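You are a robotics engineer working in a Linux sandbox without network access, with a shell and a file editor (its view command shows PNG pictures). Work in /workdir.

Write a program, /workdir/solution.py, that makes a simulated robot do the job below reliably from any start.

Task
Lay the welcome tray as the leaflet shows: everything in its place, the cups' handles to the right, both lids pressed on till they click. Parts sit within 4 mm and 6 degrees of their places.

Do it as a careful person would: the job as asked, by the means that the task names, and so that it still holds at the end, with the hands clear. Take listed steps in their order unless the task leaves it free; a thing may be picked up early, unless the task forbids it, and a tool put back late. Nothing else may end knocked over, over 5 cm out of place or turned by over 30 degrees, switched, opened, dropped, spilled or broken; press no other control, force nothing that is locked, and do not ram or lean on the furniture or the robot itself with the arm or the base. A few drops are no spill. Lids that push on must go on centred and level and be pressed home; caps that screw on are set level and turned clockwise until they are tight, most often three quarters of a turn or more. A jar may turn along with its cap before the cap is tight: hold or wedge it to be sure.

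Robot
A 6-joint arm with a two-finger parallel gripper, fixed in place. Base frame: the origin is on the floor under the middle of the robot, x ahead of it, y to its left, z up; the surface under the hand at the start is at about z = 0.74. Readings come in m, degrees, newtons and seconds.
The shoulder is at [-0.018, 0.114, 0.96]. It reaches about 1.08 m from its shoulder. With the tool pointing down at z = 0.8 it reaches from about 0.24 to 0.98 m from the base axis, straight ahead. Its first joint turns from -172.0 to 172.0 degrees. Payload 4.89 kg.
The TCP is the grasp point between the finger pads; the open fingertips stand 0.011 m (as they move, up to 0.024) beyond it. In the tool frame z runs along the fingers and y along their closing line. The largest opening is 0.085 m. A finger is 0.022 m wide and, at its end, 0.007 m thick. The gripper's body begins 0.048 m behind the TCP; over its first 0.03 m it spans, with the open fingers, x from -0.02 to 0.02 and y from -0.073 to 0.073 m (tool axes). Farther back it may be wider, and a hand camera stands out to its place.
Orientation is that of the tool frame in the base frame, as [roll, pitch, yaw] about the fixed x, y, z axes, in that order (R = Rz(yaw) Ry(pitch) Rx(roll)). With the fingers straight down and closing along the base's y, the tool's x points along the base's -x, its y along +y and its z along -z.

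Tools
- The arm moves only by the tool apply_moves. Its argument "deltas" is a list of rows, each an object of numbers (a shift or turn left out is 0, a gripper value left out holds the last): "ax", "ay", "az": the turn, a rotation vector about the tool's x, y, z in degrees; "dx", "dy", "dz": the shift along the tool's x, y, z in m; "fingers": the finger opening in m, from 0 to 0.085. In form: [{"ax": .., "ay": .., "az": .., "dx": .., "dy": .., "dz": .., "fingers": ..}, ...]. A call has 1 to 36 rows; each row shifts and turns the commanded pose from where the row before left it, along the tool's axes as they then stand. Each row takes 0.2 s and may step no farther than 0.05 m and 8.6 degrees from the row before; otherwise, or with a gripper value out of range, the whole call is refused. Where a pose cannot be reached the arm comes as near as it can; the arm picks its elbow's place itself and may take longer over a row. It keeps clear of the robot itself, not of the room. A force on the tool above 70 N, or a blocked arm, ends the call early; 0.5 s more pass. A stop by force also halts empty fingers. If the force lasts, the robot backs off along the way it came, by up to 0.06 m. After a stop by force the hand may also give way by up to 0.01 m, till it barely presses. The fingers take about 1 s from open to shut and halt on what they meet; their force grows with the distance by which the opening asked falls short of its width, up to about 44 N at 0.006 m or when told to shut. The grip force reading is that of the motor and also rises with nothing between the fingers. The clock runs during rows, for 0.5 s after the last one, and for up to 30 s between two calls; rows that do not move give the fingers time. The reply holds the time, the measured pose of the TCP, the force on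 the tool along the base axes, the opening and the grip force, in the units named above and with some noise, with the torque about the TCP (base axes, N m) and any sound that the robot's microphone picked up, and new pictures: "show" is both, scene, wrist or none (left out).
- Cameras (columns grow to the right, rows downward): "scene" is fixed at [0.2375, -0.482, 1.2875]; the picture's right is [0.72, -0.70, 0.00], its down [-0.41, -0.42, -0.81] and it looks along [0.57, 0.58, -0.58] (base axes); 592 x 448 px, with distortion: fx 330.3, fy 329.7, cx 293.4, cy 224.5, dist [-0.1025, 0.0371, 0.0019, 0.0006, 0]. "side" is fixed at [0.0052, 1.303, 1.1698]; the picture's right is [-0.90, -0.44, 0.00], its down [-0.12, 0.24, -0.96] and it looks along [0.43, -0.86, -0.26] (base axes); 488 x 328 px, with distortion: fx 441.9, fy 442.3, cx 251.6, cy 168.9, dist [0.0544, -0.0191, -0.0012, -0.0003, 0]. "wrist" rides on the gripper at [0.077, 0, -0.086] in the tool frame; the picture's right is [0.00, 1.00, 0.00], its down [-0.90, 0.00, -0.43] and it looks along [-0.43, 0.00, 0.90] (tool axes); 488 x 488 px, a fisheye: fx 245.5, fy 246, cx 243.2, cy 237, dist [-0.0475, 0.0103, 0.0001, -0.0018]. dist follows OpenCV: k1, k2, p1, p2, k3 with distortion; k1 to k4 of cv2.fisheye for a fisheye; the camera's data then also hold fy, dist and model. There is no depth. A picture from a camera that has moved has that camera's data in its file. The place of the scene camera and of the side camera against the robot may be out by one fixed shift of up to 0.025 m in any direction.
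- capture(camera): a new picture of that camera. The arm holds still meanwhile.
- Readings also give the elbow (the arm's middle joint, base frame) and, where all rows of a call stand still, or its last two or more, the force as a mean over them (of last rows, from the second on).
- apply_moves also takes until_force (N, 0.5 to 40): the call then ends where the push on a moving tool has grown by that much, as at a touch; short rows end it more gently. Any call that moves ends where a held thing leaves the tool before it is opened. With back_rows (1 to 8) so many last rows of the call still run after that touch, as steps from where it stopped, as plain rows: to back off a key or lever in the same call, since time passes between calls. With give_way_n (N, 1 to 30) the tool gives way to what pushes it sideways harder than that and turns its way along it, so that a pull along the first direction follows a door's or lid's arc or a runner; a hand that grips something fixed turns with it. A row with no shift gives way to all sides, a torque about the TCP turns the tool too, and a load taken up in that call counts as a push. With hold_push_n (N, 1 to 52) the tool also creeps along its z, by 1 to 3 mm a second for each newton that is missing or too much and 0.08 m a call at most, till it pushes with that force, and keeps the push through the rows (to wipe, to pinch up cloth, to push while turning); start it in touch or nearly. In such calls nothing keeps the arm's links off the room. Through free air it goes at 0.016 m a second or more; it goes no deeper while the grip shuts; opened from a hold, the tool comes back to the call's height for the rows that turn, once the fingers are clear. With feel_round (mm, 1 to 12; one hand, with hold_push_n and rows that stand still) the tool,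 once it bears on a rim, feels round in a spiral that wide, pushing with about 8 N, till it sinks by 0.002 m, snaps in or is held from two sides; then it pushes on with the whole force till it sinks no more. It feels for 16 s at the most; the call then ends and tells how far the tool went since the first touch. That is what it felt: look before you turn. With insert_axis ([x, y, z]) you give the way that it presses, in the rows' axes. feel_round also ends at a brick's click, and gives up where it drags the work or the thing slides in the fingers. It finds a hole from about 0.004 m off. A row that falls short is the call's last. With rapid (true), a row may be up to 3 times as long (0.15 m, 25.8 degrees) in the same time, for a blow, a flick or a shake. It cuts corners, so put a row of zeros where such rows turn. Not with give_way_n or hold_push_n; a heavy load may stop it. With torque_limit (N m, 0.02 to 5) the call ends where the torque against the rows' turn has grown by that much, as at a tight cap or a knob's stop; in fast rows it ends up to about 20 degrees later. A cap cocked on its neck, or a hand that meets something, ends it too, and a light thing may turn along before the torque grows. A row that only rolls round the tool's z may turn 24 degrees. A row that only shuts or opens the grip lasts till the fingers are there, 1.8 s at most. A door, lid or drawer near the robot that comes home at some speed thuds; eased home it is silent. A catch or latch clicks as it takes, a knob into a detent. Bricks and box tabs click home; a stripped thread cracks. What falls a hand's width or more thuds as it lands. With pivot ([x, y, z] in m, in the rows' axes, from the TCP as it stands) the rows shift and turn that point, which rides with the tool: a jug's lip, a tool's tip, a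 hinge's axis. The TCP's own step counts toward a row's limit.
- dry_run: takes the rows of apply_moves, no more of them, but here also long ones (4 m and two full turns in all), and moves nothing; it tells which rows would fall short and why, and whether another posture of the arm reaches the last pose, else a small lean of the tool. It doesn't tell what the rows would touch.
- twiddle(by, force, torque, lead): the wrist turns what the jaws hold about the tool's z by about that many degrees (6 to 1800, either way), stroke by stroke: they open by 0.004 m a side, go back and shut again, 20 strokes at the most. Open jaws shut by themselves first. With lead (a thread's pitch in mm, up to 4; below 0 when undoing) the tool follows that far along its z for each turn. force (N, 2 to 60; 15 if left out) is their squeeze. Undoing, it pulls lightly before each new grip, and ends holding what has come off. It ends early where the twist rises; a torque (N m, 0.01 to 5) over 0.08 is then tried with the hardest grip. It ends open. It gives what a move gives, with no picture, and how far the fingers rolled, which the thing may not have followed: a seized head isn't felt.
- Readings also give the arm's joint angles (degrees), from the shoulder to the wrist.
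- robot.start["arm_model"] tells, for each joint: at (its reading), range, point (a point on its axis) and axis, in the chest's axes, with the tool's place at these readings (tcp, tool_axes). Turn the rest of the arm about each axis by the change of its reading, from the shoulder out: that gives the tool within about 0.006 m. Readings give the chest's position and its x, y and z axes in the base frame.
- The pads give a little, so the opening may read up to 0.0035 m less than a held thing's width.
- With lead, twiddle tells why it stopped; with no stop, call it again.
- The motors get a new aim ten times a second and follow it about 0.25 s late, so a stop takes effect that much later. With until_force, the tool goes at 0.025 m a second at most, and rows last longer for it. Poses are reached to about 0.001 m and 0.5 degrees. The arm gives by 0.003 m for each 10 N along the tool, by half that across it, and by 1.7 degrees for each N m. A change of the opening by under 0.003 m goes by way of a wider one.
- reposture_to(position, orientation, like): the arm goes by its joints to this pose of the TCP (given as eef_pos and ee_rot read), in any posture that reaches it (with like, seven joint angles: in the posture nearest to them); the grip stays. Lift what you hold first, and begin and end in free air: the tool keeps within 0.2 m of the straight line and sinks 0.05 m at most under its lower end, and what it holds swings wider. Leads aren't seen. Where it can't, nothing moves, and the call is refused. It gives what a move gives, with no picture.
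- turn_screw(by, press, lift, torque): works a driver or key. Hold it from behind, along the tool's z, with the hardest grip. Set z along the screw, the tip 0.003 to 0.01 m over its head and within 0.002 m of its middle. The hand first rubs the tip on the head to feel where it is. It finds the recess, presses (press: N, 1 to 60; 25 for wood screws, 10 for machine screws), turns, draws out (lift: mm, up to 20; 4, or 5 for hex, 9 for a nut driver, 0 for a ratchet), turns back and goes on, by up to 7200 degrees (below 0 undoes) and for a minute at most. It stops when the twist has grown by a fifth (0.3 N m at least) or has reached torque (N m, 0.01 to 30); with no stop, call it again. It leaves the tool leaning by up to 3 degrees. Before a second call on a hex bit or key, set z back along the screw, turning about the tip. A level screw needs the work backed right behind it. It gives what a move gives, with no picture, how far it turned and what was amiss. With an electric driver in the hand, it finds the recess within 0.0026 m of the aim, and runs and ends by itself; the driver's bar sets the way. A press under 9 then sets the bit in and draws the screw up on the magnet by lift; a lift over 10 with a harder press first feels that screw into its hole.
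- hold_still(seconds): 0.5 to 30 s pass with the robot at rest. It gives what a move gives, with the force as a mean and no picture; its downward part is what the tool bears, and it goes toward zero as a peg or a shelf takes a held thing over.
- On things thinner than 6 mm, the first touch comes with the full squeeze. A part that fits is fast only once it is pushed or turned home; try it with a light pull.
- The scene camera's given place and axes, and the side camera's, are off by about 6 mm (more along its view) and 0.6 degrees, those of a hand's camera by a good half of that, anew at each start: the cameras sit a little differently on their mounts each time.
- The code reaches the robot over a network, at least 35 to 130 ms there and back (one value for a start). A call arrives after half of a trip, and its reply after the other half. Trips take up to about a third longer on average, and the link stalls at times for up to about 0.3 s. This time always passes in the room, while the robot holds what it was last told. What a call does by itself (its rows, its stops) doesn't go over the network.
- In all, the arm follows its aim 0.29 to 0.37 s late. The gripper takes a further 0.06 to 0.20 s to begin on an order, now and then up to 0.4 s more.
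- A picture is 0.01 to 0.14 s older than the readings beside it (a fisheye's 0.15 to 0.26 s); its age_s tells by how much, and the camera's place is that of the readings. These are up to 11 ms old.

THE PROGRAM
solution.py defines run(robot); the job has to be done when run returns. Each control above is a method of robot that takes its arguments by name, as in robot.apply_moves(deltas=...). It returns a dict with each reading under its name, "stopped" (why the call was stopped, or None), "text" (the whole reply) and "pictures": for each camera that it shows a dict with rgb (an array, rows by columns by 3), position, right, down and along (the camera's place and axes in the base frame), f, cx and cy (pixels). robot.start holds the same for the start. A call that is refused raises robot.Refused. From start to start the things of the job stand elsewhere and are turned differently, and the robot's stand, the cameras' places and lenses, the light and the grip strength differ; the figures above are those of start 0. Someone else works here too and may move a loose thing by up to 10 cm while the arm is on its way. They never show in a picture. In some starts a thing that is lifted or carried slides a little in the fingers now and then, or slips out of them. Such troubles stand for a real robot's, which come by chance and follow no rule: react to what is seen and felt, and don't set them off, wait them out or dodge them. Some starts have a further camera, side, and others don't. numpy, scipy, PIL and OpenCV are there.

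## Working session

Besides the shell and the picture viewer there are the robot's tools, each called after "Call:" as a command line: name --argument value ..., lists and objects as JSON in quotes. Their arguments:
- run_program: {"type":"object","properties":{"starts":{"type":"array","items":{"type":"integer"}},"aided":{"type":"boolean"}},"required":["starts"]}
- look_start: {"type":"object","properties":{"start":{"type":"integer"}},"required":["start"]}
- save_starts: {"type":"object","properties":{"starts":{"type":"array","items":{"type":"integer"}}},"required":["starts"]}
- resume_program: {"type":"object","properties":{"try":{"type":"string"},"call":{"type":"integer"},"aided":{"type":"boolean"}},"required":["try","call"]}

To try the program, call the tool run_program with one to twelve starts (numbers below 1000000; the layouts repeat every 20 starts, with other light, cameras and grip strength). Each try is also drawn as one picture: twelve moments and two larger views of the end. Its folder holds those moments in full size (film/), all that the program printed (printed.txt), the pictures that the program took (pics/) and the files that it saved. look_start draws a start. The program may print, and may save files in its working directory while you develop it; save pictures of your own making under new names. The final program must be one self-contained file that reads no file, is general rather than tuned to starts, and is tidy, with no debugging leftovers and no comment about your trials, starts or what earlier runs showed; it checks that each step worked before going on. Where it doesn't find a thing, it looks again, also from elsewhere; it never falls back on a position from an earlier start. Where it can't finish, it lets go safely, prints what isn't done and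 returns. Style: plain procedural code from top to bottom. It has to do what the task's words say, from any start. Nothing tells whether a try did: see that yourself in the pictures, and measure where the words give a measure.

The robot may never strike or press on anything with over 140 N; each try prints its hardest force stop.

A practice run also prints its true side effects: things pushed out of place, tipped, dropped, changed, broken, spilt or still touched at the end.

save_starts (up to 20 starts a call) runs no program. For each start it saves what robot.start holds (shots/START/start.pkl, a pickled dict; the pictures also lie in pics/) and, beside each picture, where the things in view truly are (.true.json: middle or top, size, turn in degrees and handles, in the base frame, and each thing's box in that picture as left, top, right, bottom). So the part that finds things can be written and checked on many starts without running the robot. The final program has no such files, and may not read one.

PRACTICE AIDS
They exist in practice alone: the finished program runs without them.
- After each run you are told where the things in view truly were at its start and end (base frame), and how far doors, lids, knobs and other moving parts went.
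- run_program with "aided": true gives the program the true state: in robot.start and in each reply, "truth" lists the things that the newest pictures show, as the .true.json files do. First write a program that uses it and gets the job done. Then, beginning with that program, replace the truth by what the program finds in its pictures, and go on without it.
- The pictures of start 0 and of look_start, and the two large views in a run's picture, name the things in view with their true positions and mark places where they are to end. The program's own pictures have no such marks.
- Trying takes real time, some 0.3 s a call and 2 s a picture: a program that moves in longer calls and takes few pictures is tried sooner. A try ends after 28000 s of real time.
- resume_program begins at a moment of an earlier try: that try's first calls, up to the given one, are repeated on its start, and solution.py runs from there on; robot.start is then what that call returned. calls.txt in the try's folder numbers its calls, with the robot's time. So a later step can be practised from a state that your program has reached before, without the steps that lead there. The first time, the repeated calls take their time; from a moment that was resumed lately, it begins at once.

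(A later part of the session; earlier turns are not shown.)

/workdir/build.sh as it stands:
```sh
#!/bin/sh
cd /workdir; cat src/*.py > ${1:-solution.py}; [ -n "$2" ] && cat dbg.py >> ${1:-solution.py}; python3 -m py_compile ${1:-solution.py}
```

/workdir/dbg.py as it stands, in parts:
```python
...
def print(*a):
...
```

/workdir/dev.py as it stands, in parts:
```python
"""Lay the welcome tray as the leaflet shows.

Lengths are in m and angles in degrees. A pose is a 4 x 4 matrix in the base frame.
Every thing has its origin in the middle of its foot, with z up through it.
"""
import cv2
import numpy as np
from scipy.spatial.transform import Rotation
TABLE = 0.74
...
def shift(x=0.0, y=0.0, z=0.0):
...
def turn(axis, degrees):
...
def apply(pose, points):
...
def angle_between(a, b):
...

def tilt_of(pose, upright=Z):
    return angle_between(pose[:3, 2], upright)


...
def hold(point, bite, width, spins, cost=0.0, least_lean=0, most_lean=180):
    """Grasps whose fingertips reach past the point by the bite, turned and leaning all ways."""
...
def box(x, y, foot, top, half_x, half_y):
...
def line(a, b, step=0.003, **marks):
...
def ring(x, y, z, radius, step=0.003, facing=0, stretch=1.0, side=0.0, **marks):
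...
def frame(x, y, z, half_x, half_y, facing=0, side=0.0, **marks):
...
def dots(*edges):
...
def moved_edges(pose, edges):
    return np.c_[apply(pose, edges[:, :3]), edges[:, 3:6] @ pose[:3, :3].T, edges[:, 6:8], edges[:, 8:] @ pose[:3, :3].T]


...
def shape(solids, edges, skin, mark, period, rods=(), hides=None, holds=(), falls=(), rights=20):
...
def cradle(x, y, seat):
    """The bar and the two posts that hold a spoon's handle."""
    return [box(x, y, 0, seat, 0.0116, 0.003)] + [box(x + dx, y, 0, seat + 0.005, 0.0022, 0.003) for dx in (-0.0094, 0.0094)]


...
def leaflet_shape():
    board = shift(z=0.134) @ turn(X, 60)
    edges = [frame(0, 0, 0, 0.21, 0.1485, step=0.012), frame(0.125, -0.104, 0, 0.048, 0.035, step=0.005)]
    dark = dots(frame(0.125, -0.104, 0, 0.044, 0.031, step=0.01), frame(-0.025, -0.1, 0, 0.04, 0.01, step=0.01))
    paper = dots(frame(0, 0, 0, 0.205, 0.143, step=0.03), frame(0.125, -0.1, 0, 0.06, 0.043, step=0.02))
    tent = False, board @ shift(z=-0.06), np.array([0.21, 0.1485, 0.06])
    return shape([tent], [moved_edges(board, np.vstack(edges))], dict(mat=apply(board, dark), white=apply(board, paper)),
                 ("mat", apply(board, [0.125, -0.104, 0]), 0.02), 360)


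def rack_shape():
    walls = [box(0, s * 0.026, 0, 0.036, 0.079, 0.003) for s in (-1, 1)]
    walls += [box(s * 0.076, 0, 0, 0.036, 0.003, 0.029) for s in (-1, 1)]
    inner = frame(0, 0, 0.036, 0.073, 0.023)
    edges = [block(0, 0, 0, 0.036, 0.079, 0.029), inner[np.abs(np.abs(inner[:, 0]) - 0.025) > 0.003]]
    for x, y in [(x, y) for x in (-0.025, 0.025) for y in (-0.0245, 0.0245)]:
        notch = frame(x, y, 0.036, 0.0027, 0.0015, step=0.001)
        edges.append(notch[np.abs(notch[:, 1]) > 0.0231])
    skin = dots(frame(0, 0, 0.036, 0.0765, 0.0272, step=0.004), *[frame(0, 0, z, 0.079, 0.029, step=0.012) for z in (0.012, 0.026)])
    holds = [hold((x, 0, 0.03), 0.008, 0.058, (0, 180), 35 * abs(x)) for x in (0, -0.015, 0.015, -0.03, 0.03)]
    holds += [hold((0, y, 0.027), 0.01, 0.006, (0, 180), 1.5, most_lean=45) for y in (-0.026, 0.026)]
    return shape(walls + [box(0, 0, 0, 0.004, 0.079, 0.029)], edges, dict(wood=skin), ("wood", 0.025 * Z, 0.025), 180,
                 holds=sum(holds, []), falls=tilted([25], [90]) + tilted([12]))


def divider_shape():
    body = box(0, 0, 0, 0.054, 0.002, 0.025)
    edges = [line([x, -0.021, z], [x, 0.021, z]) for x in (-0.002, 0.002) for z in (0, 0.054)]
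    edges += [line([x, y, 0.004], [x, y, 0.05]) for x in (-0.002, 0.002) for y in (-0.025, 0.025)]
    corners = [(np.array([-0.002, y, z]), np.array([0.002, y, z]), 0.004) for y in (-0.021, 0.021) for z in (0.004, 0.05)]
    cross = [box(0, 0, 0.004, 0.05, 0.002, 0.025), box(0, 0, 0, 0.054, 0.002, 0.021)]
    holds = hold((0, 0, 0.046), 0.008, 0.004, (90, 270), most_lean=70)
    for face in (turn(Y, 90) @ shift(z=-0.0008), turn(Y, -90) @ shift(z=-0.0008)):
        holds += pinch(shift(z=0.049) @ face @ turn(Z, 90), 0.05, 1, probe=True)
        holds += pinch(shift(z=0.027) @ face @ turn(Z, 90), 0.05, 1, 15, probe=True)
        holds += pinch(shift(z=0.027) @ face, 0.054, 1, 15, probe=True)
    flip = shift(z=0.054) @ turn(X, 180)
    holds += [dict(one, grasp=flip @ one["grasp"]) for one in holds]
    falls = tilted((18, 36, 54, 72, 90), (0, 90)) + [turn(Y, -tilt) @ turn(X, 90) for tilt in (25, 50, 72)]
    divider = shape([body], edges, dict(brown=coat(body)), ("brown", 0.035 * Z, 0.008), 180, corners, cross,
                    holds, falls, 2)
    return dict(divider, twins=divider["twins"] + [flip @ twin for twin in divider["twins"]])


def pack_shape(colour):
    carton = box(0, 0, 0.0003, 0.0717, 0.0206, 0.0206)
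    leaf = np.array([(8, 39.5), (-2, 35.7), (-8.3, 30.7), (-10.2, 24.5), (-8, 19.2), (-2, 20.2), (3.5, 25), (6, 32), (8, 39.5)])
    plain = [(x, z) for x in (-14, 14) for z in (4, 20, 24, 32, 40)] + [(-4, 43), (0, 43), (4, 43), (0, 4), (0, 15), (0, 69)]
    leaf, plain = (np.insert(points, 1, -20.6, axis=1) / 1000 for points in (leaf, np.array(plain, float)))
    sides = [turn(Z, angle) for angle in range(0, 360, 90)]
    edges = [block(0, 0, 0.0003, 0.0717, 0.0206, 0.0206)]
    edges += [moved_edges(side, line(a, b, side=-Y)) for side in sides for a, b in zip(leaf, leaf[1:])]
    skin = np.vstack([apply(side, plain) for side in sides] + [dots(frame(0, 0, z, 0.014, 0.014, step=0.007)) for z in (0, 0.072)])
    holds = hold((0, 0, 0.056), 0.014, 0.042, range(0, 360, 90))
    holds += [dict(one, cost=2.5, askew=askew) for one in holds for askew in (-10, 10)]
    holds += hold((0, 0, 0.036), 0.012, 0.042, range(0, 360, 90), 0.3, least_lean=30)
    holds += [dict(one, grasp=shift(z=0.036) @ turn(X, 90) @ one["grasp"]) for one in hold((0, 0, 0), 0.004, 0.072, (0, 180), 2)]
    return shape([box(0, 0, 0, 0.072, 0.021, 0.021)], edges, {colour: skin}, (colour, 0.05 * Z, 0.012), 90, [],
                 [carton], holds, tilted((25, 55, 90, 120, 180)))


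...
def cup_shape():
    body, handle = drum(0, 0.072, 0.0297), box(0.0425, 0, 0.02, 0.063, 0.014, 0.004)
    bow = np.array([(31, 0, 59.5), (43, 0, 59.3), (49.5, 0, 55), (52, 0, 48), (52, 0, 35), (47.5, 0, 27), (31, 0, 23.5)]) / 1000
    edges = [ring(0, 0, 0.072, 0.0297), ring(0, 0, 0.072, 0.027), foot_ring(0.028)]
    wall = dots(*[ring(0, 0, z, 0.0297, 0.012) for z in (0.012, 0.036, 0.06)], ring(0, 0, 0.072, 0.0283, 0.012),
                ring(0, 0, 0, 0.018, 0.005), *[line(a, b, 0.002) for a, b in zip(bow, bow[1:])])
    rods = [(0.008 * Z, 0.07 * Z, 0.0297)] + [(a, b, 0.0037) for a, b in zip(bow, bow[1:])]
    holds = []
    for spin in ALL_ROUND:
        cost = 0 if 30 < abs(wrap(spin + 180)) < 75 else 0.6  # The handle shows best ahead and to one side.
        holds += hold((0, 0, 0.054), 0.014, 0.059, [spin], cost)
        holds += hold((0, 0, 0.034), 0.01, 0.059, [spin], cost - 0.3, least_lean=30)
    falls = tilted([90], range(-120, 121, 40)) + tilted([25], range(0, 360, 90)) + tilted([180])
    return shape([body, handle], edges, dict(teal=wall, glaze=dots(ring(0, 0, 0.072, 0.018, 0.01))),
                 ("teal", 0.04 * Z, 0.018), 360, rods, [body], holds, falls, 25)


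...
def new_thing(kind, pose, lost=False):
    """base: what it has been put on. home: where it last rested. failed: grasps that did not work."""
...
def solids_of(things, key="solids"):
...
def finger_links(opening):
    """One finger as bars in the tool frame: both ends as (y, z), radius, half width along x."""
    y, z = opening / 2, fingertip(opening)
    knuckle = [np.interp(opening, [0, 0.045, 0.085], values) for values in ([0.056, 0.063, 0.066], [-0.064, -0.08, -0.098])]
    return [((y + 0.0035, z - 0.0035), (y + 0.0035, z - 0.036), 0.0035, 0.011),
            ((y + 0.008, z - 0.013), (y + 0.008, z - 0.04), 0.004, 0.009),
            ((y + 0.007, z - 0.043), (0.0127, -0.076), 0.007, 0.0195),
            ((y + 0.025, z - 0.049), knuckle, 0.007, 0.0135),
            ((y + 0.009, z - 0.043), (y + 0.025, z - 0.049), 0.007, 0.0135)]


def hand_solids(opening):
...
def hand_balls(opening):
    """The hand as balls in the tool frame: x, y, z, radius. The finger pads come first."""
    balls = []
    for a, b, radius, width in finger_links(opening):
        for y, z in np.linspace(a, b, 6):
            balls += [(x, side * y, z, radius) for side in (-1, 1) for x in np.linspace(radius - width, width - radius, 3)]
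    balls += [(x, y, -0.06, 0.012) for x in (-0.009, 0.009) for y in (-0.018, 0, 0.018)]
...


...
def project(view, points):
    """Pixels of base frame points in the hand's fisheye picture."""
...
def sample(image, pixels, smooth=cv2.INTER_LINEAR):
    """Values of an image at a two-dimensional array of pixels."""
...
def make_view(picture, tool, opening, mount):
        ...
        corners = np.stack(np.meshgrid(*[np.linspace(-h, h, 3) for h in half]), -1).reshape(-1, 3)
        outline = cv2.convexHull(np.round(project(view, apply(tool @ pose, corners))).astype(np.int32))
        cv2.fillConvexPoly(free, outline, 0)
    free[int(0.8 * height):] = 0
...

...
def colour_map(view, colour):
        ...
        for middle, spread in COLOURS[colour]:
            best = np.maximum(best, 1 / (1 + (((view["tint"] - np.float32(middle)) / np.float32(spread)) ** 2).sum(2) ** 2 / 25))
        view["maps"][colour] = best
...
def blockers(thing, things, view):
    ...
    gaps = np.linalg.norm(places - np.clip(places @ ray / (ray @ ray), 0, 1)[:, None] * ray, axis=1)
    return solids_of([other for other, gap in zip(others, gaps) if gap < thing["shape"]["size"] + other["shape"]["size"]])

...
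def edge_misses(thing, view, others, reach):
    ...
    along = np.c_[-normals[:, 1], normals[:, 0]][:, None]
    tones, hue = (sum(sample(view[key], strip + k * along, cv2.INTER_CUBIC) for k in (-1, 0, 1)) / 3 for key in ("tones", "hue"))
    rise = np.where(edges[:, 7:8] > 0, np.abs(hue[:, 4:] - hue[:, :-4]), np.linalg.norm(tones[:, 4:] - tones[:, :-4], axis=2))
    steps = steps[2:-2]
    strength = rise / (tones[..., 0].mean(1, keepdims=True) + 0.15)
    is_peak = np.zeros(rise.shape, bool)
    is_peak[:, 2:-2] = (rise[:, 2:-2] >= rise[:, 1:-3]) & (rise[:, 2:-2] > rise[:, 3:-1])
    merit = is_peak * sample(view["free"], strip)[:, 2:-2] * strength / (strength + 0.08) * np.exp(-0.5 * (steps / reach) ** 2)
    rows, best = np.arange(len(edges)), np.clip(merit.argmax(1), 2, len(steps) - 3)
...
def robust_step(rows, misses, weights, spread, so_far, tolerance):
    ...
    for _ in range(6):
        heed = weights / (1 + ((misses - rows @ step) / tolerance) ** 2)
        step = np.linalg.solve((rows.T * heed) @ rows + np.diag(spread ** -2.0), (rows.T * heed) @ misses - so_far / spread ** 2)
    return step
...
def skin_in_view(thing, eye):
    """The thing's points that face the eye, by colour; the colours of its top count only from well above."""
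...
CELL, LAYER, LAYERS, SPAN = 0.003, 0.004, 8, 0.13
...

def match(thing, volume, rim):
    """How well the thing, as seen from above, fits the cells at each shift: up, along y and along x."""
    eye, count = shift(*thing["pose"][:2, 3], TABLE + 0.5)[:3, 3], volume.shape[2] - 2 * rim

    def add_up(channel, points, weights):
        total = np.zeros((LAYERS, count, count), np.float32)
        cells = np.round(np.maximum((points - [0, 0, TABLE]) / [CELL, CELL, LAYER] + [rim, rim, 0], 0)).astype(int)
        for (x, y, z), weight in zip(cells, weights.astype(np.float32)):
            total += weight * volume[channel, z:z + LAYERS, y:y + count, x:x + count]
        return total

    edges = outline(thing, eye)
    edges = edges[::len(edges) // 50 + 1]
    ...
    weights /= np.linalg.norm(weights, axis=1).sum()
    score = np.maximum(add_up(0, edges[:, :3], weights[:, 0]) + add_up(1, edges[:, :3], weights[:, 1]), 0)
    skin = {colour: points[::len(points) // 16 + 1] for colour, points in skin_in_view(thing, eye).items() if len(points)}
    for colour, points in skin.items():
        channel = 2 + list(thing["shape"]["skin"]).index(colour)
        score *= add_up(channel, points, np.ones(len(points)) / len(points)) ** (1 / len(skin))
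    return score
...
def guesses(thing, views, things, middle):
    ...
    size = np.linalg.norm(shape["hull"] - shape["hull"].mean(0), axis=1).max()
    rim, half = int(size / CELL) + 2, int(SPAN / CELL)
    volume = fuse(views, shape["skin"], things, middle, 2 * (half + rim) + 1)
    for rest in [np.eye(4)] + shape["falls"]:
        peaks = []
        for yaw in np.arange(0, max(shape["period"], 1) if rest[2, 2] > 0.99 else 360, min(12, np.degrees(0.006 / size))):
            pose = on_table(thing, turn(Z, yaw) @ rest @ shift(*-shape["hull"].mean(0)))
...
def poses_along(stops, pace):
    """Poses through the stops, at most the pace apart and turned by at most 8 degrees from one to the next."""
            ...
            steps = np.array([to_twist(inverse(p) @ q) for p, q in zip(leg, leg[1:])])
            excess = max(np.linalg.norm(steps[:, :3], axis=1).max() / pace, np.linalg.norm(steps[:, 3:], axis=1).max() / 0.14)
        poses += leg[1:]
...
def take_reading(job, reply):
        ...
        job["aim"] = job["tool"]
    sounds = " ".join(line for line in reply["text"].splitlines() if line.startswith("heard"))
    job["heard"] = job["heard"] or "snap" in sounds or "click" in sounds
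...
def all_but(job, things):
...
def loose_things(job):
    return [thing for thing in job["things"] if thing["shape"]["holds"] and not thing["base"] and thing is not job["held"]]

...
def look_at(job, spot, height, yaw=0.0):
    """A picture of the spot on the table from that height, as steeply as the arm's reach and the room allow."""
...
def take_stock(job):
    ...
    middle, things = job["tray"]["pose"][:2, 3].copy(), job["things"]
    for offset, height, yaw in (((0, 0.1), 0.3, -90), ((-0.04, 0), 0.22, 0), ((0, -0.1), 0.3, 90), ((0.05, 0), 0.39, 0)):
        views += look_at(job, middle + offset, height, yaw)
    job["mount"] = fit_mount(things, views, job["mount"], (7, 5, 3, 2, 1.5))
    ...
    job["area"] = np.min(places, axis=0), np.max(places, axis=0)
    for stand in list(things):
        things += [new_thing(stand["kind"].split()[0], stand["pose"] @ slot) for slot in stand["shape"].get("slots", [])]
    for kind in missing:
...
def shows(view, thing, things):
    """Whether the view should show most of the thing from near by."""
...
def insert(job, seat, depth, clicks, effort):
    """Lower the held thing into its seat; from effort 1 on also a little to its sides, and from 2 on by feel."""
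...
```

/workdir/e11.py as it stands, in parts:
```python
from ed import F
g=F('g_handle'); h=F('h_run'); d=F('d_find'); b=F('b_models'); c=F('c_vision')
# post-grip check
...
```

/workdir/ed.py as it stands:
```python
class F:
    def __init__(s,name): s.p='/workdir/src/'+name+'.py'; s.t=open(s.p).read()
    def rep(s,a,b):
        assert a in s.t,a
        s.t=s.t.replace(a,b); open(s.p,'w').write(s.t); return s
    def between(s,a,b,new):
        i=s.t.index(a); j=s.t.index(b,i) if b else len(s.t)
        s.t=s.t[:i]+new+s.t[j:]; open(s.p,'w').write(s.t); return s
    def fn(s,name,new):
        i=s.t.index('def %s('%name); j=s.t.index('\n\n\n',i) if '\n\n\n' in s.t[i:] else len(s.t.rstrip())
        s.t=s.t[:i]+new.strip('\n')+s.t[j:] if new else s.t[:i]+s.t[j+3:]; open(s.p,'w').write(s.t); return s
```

```bash
cd /workdir; cp dev.py dev_old.py; PYTHONPATH=. python3 - <<'E'
from ed import F
a=F('a_head')
a.rep('''def tilt_of(pose, upright=Z):
    return angle_between(pose[:3, 2], upright)''','''def tilt_of(pose, up=Z):
    return angle_between(pose[:3, 2], up)''')
a.rep('''"""Lay the welcome tray as the leaflet shows.

''','''"""Lay the welcome tray as the leaflet shows.

The hand camera finds the tray and the parts by fitting their shapes to its pictures. Then, step by step, a part is
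looked at closely, picked up, lowered into its place by touch and inspected there. A part that has been moved or has
fallen is searched for, set upright if need be, and tried again.

''')
b=F('b_models')
b.rep('''    return np.c_[apply(pose, edges[:, :3]), edges[:, 3:6] @ pose[:3, :3].T, edges[:, 6:8], edges[:, 8:] @ pose[:3, :3].T]''',
'''    axes = pose[:3, :3].T
    return np.c_[apply(pose, edges[:, :3]), edges[:, 3:6] @ axes, edges[:, 6:8], edges[:, 8:] @ axes]''')
b.rep('''    return [box(x, y, 0, seat, 0.0116, 0.003)] + [box(x + dx, y, 0, seat + 0.005, 0.0022, 0.003) for dx in (-0.0094, 0.0094)]''',
'''    posts = [box(x + dx, y, 0, seat + 0.005, 0.0022, 0.003) for dx in (-0.0094, 0.0094)]
    return [box(x, y, 0, seat, 0.0116, 0.003)] + posts''')
b.rep('''    return shape([tent], [moved_edges(board, np.vstack(edges))], dict(mat=apply(board, dark), white=apply(board, paper)),
''','''    skin = dict(mat=apply(board, dark), white=apply(board, paper))
    return shape([tent], [moved_edges(board, np.vstack(edges))], skin,
''')
b.rep('''    skin = dots(frame(0, 0, 0.036, 0.0765, 0.0272, step=0.004), *[frame(0, 0, z, 0.079, 0.029, step=0.012) for z in (0.012, 0.026)])''',
'''    skin = dots(frame(0, 0, 0.036, 0.0765, 0.0272, step=0.004),
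                *[frame(0, 0, z, 0.079, 0.029, step=0.012) for z in (0.012, 0.026)])''')
b.rep('''    corners = [(np.array([-0.002, y, z]), np.array([0.002, y, z]), 0.004) for y in (-0.021, 0.021) for z in (0.004, 0.05)]''',
'''    corners = [(np.array([-0.002, y, z]), np.array([0.002, y, z]), 0.004)
               for y in (-0.021, 0.021) for z in (0.004, 0.05)]''')
b.rep('''    leaf = np.array([(8, 39.5), (-2, 35.7), (-8.3, 30.7), (-10.2, 24.5), (-8, 19.2), (-2, 20.2), (3.5, 25), (6, 32), (8, 39.5)])
    plain = [(x, z) for x in (-14, 14) for z in (4, 20, 24, 32, 40)] + [(-4, 43), (0, 43), (4, 43), (0, 4), (0, 15), (0, 69)]
    leaf, plain = (np.insert(points, 1, -20.6, axis=1) / 1000 for points in (leaf, np.array(plain, float)))''',
'''    leaf = [(8, 39.5), (-2, 35.7), (-8.3, 30.7), (-10.2, 24.5), (-8, 19.2), (-2, 20.2), (3.5, 25), (6, 32), (8, 39.5)]
    plain = [(x, z) for x in (-14, 14) for z in (4, 20, 24, 32, 40)]
    plain += [(-4, 43), (0, 43), (4, 43), (0, 4), (0, 15), (0, 69)]
    leaf, plain = (np.insert(np.array(points, float), 1, -20.6, axis=1) / 1000 for points in (leaf, plain))''')
b.rep('''    skin = np.vstack([apply(side, plain) for side in sides] + [dots(frame(0, 0, z, 0.014, 0.014, step=0.007)) for z in (0, 0.072)])''',
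'''    ends = [dots(frame(0, 0, z, 0.014, 0.014, step=0.007)) for z in (0, 0.072)]
    skin = np.vstack([apply(side, plain) for side in sides] + ends)''')
b.rep('''    holds += [dict(one, grasp=shift(z=0.036) @ turn(X, 90) @ one["grasp"]) for one in hold((0, 0, 0), 0.004, 0.072, (0, 180), 2)]''',
'''    holds += [dict(one, grasp=shift(z=0.036) @ turn(X, 90) @ one["grasp"])
              for one in hold((0, 0, 0), 0.004, 0.072, (0, 180), 2)]''')
b.rep('''    bow = np.array([(31, 0, 59.5), (43, 0, 59.3), (49.5, 0, 55), (52, 0, 48), (52, 0, 35), (47.5, 0, 27), (31, 0, 23.5)]) / 1000''',
'''    bow = [(31, 59.5), (43, 59.3), (49.5, 55), (52, 48), (52, 35), (47.5, 27), (31, 23.5)]
    bow = np.insert(bow, 1, 0, axis=1) / 1000''')
b.rep('''    knuckle = [np.interp(opening, [0, 0.045, 0.085], values) for values in ([0.056, 0.063, 0.066], [-0.064, -0.08, -0.098])]''',
'''    knuckle = [np.interp(opening, [0, 0.045, 0.085], values)
               for values in ([0.056, 0.063, 0.066], [-0.064, -0.08, -0.098])]''')
b.rep('''        for y, z in np.linspace(a, b, 6):
            balls += [(x, side * y, z, radius) for side in (-1, 1) for x in np.linspace(radius - width, width - radius, 3)]''',
'''        across = np.linspace(radius - width, width - radius, 3)
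        balls += [(x, side * y, z, radius) for y, z in np.linspace(a, b, 6) for side in (-1, 1) for x in across]''')
import re
b.t=re.sub(r'(?<![\w"])shape\(', 'new_shape(', b.t); open(b.p,'w').write(b.t)
c=F('c_vision')
c.rep('''            best = np.maximum(best, 1 / (1 + (((view["tint"] - np.float32(middle)) / np.float32(spread)) ** 2).sum(2) ** 2 / 25))''',
'''            off = (((view["tint"] - np.float32(middle)) / np.float32(spread)) ** 2).sum(2)
            best = np.maximum(best, 1 / (1 + off ** 2 / 25))''')
c.rep('''    return solids_of([other for other, gap in zip(others, gaps) if gap < thing["shape"]["size"] + other["shape"]["size"]])''',
'''    gaps -= thing["shape"]["size"]
    return solids_of([other for other, gap in zip(others, gaps) if gap < other["shape"]["size"]])''')
c.rep('''    tones, hue = (sum(sample(view[key], strip + k * along, cv2.INTER_CUBIC) for k in (-1, 0, 1)) / 3 for key in ("tones", "hue"))
    rise = np.where(edges[:, 7:8] > 0, np.abs(hue[:, 4:] - hue[:, :-4]), np.linalg.norm(tones[:, 4:] - tones[:, :-4], axis=2))''',
'''    tones, hue = (sum(sample(view[key], strip + k * along, cv2.INTER_CUBIC) for k in (-1, 0, 1)) / 3
                  for key in ("tones", "hue"))
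    rise = np.linalg.norm(tones[:, 4:] - tones[:, :-4], axis=2)
    rise = np.where(edges[:, 7:8] > 0, np.abs(hue[:, 4:] - hue[:, :-4]), rise)''')
c.rep('''    merit = is_peak * sample(view["free"], strip)[:, 2:-2] * strength / (strength + 0.08) * np.exp(-0.5 * (steps / reach) ** 2)''',
'''    nearness = np.exp(-0.5 * (steps / reach) ** 2)
    merit = is_peak * sample(view["free"], strip)[:, 2:-2] * strength / (strength + 0.08) * nearness''')
c.rep('''        heed = weights / (1 + ((misses - rows @ step) / tolerance) ** 2)
        step = np.linalg.solve((rows.T * heed) @ rows + np.diag(spread ** -2.0), (rows.T * heed) @ misses - so_far / spread ** 2)''',
'''        heeded = rows.T * (weights / (1 + ((misses - rows @ step) / tolerance) ** 2))
        step = np.linalg.solve(heeded @ rows + np.diag(spread ** -2.0), heeded @ misses - so_far / spread ** 2)''')
c.rep('''        outline = cv2.convexHull(np.round(project(view, apply(tool @ pose, corners))).astype(np.int32))
        cv2.fillConvexPoly(free, outline, 0)''','''        covered = cv2.convexHull(np.round(project(view, apply(tool @ pose, corners))).astype(np.int32))
        cv2.fillConvexPoly(free, covered, 0)''')
d=F('d_find')
d.rep('''    skin = {colour: points[::len(points) // 16 + 1] for colour, points in skin_in_view(thing, eye).items() if len(points)}''',
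'''    skin = {colour: points[::len(points) // 16 + 1]
            for colour, points in skin_in_view(thing, eye).items() if len(points)}''')
d.rep('''    rim, half = int(size / CELL) + 2, int(SPAN / CELL)
''','''    rim, half, yaw_step = int(size / CELL) + 2, int(SPAN / CELL), min(12, np.degrees(0.006 / size))
''')
d.rep('''else 360, min(12, np.degrees(0.006 / size))):''','''else 360, yaw_step):''')
d.rep('''def match(thing, volume, rim):
    """How well the thing, as seen from above, fits the cells at each shift: up, along y and along x."""
    eye, count = shift(*thing["pose"][:2, 3], TABLE + 0.5)[:3, 3], volume.shape[2] - 2 * rim

    def add_up(channel, points, weights):
        total = np.zeros((LAYERS, count, count), np.float32)
        cells = np.round(np.maximum((points - [0, 0, TABLE]) / [CELL, CELL, LAYER] + [rim, rim, 0], 0)).astype(int)
        for (x, y, z), weight in zip(cells, weights.astype(np.float32)):
            total += weight * volume[channel, z:z + LAYERS, y:y + count, x:x + count]
        return total

''','''def add_up(channel, rim, points, weights):
    """The weighted sum of one channel of the cells at the points, for each shift of the points."""
    count = channel.shape[1] - 2 * rim
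    total = np.zeros((LAYERS, count, count), np.float32)
    cells = np.round(np.maximum((points - [0, 0, TABLE]) / [CELL, CELL, LAYER] + [rim, rim, 0], 0)).astype(int)
    for (x, y, z), weight in zip(cells, weights.astype(np.float32)):
        total += weight * channel[z:z + LAYERS, y:y + count, x:x + count]
    return total


def match(thing, volume, rim):
    """How well the thing, as seen from above, fits the cells at each shift: up, along y and along x."""
    eye = np.append(thing["pose"][:2, 3], TABLE + 0.5)
''')
d.rep('''np.maximum(add_up(0, edges[:, :3], weights[:, 0]) + add_up(1, edges[:, :3], weights[:, 1]), 0)''','''np.maximum(sum(add_up(volume[k], rim, edges[:, :3], weights[:, k]) for k in (0, 1)), 0)''')
d.rep('''        channel = 2 + list(thing["shape"]["skin"]).index(colour)
        score *= add_up(channel, points,''','''        channel = volume[2 + list(thing["shape"]["skin"]).index(colour)]
        score *= add_up(channel, rim, points,''')
e=F('e_arm')
e.rep('''            excess = max(np.linalg.norm(steps[:, :3], axis=1).max() / pace, np.linalg.norm(steps[:, 3:], axis=1).max() / 0.14)''',
'''            excess = (np.linalg.norm(steps.reshape(-1, 2, 3), axis=2) / [pace, 0.14]).max()''')
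e.rep('''    return [thing for thing in job["things"] if thing["shape"]["holds"] and not thing["base"] and thing is not job["held"]]''',
'''    return [thing for thing in all_but(job, [job["held"]]) if thing["shape"]["holds"] and not thing["base"]]''')
e.rep('''" ".join(line for line in reply["text"].splitlines() if line.startswith("heard"))''','''" ".join(text for text in reply["text"].splitlines() if text.startswith("heard"))''')
f=F('f_survey')
f.rep('''    for offset, height, yaw in (((0, 0.1), 0.3, -90), ((-0.04, 0), 0.22, 0), ((0, -0.1), 0.3, 90), ((0.05, 0), 0.39, 0)):
        views += look_at(job, middle + offset, height, yaw)''','''    for x, y, height, yaw in ((0, 0.1, 0.3, -90), (-0.04, 0, 0.22, 0), (0, -0.1, 0.3, 90), (0.05, 0, 0.39, 0)):
        views += look_at(job, middle + (x, y), height, yaw)''')
f.rep('''    for stand in list(things):
        things += [new_thing(stand["kind"].split()[0], stand["pose"] @ slot) for slot in stand["shape"].get("slots", [])]''',
'''    for stand in [thing for thing in things if "slots" in thing["shape"]]:
        things += [new_thing(stand["kind"].split()[0], stand["pose"] @ slot) for slot in stand["shape"]["slots"]]''')
E
awk 'length > 120 {print FILENAME":"FNR": "length": "$0}' src/*.py; grep -n -A1 'new_shape(' src/b_models.py
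```

```text
src/b_models.py:195: 122:     return new_shape(walls + [box(0, 0, 0, 0.004, 0.079, 0.029)], edges, dict(wood=skin), ("wood", 0.025 * Z, 0.025), 180,
src/b_models.py:263: 123:     return new_shape(solids, edges, dict(white=white, blue=dots(ring(0, 0, 0.028, 0.0163))), ("blue", 0.028 * Z, 0.014), 0,
127:def new_shape(solids, edges, skin, mark, period, rods=(), hides=None, holds=(), falls=(), rights=20):
128-    hull = np.vstack([coat(solid) for solid in solids])
--
168:    return new_shape([box(0, 0, 0, MAT, 0.19, 0.135)] + rim + cradles, edges, dict(mat=mat, walnut=floors),
169-                 ("mat", MAT * Z, 0.07), 360, hides=rim + cradles)
--
179:    return new_shape([tent], [moved_edges(board, np.vstack(edges))], skin,
180-                 ("mat", apply(board, [0.125, -0.104, 0]), 0.02), 360)
--
195:    return new_shape(walls + [box(0, 0, 0, 0.004, 0.079, 0.029)], edges, dict(wood=skin), ("wood", 0.025 * Z, 0.025), 180,
196-                 holds=sum(holds, []), falls=tilted([25], [90]) + tilted([12]))
--
214:    divider = new_shape([body], edges, dict(brown=coat(body)), ("brown", 0.035 * Z, 0.008), 180, corners, cross,
215-                    holds, falls, 2)
--
235:    return new_shape([box(0, 0, 0, 0.072, 0.021, 0.021)], edges, {colour: skin}, (colour, 0.05 * Z, 0.012), 90, [],
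236-                 [carton], holds, tilted((25, 55, 90, 120, 180)))
--
243:    return new_shape([body], edges, {colour: coat(body, 0.01)}, (colour, 0.045 * Z, 0.012), 0,
244-                 [(0.003 * Z, 0.058 * Z, 0.024)], holds=holds, falls=tilted((25, 55, 90, 120, 180)), rights=25)
--
253:    return new_shape(solids, edges, dict(wood=coat(solids[1])), ("wood", 0.014 * Z, 0.012), 0,
254-                 [(0.015 * Z, 0.025 * Z, 0.0078)], holds=holds, falls=tilted((25, 55, 90, 145, 180)), rights=50)
--
263:    return new_shape(solids, edges, dict(white=white, blue=dots(ring(0, 0, 0.028, 0.0163))), ("blue", 0.028 * Z, 0.014), 0,
264-                 [(0.001 * Z, 0.025 * Z, 0.0152, 0.0171)], holds=holds, falls=tilted((25, 55, 84, 150, 180)), rights=30)
--
281:    return new_shape([body, handle], edges, dict(teal=wall, glaze=dots(ring(0, 0, 0.072, 0.018, 0.01))),
282-                 ("teal", 0.04 * Z, 0.018), 360, rods, [body], holds, falls, 25)
--
298:    return new_shape([handle, bowl], edges, skin, ("wood", np.array([0, -0.0225, 0.009]), 0.008), 360, [], [handle],
299-                 sum(holds, []), falls, 70)
--
309:    return dict(new_shape(solids, edges, skin, ("wood", 2 * half[2] * Z, 0.02), period, hides=hides), slots=slots)
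310-
```

```bash
cd /workdir; PYTHONPATH=. python3 - <<'E'
from ed import F
b=F('b_models')
L=b.t.split('\n')
for i,l in enumerate(L):
    if 'new_shape(' in l and not l.startswith('def') and l.endswith(','):
        L[i+1]='    '+L[i+1]
b.t='\n'.join(L)
b.rep('''edges, dict(wood=skin), ("wood", 0.025 * Z, 0.025), 180,
                     holds''','''edges, dict(wood=skin), ("wood", 0.025 * Z, 0.025),
                     180, holds''')
b.rep('''    return new_shape(solids, edges, dict(white=white, blue=dots(ring(0, 0, 0.028, 0.0163))), ("blue", 0.028 * Z, 0.014), 0,
                     [(0.001 * Z, 0.025 * Z, 0.0152, 0.0171)], holds=holds,''','''    skin = dict(white=white, blue=dots(ring(0, 0, 0.028, 0.0163)))
    return new_shape(solids, edges, skin, ("blue", 0.028 * Z, 0.014), 0, [(0.001 * Z, 0.025 * Z, 0.0152, 0.0171)],
                     holds=holds,''')
E
awk 'length > 120 {print FILENAME":"FNR": "length": "$0}' src/*.py; ./build.sh dev.py; export OMP_NUM_THREADS=1 OPENBLAS_NUM_THREADS=1; ls runs | tail -5; ls runs/024* | head; cat t61.py | head -40; cat > t_same.py <<'E'
import dev as N, dev_old as O, numpy as np, pickle, glob
def same(a,b,p=''):
    if isinstance(a,dict):
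        assert a.keys()==b.keys(),p
        for k in a: same(a[k],b[k],p+'/'+str(k))
    elif isinstance(a,(list,tuple)):
        assert len(a)==len(b),p
        for i,(x,y) in enumerate(zip(a,b)): same(x,y,p+'/%d'%i)
    elif isinstance(a,str) or a is None: assert a==b,p
    else: assert np.allclose(a,b,atol=1e-9),p
same(N.SHAPES,O.SHAPES); same(N.hand_balls(.04),O.hand_balls(.04)); same(N.hand_solids(.04),O.hand_solids(.04))
a=N.shift(.5,.2,.9)@N.DOWN; b=N.shift(.6,-.3,1)@N.turn(N.Z,70)@N.DOWN
same(N.poses_along([a,b],.03),O.poses_along([a,b],.03))
print('same')
E
python3 t_same.py
```

```text
024_start58
024_start59
024_start60
024_start61
024_start62
runs/024_start52:
L001.pkl
L002.pkl
L003.pkl
L004.pkl
L005.pkl
L006.pkl
L007.pkl
L008.pkl
L009.pkl
"""replay the last search of each FOUND: t61.py kindregex RUN..."""
from show import *
import glob,re,multiprocessing as mp
def cases(pat,runs):
    for f in sorted(sum((glob.glob(f'runs/{k.split(":")[0]}_start{k.split(":")[1] if ":" in k else "*"}/log.txt') for k in runs),[])):
        run=f[5:8]+':'+f.split('start')[1].split('/')[0]; txt=open(f).read()
        for m in re.finditer(r'L(\d+) search ([a-z ]+) (\d) (\[[^\]]*\]) (\S+) tilt (\d+)[^\n]*\n  L\d+ FOUND True [^\[]*(\[[^\]]*\]) moved (\[[^\]]*\])',txt):
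            if re.search(pat,m[2]): yield run,int(m[1]),m[2],int(m[3]),np.array(eval(m[4]))/1e3,m[5],m[6],(np.array(eval(m[7]))-eval(m[8]))/1e3
def setup(c):
    run,n,kind,k,mid,like,tilt,last=c
    V=[getL(run,i)[0] for i in range(n-k+1,n+1)]; v,T,d=getL(run,n)
    th=min([t for t in T if t['kind']==kind],key=lambda t:np.linalg.norm(s.centre_of(t)-last))
    return V,th,[t for t in T if t is not th],d
def work(c):
    V,th,O,d=setup(c); f=s.search_fallen(th,V,O,c[4]); h=f['shape']['hull']; cen=s.apply(f['pose'],(h.min(0)+h.max(0))/2)
    near=[x for x in d['truth'] or [] if c[2].split()[0] in x['name'] and 'stand' not in x['name']]
    x=min(near,key=lambda x:np.linalg.norm(x['centre']-cen)) if near else None
    return '%s L%d %s was %s/%s now %.2f/%.0f roll %.0f'%(c[0],c[1],c[2],c[5],c[6],f['likeness'],s.tilt_of(f['pose']),np.degrees(np.arcsin(f['pose'][2,0]))),(cen*1e3).round(),x and (((cen-x['centre'])*1e3).round(),x.get('tilt'),x.get('foot_top_z'))
if __name__=='__main__':
    for r in mp.Pool(2).imap(work,list(cases(sys.argv[1],sys.argv[2:]))): print(*r,flush=True)
same
```

```bash
cd /workdir; export OMP_NUM_THREADS=1 OPENBLAS_NUM_THREADS=1; head -5 show.py; timeout 400 python3 t61.py . 024:58 024:52; ./build.sh; tail -5 solution.py; grep -n "open(\|pickle\|truth" solution.py
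```

```text
import dev as s, numpy as np, pickle, cv2, sys
from mont import grid
from t_cal import draw
def getL(run,n):
    import glob
024:52 L38 green pack was 0.85/0 now 0.85/0 roll -0 [810. 432. 776.] None
024:52 L85 cup was 0.78/0 now 0.78/0 roll 0 [ 664. -219.  776.] None
024:58 L26 divider was 0.87/90 now 0.87/90 roll 90 [589. 219. 759.] None
024:58 L35 divider was 0.83/91 now 0.83/89 roll -89 [516. 391. 741.] None
024:58 L42 divider was 0.77/180 now 0.77/180 roll 0 [514. 379. 767.] None
    except (Setback, TimeoutError, robot.Refused) as trouble:
        print(f"Giving up: {trouble}")
    withdraw(job)
    left = [step["kind"] for step in steps if not step["done"]]
    print("Not done: " + ", ".join(left) if left else "The tray is laid.")
```

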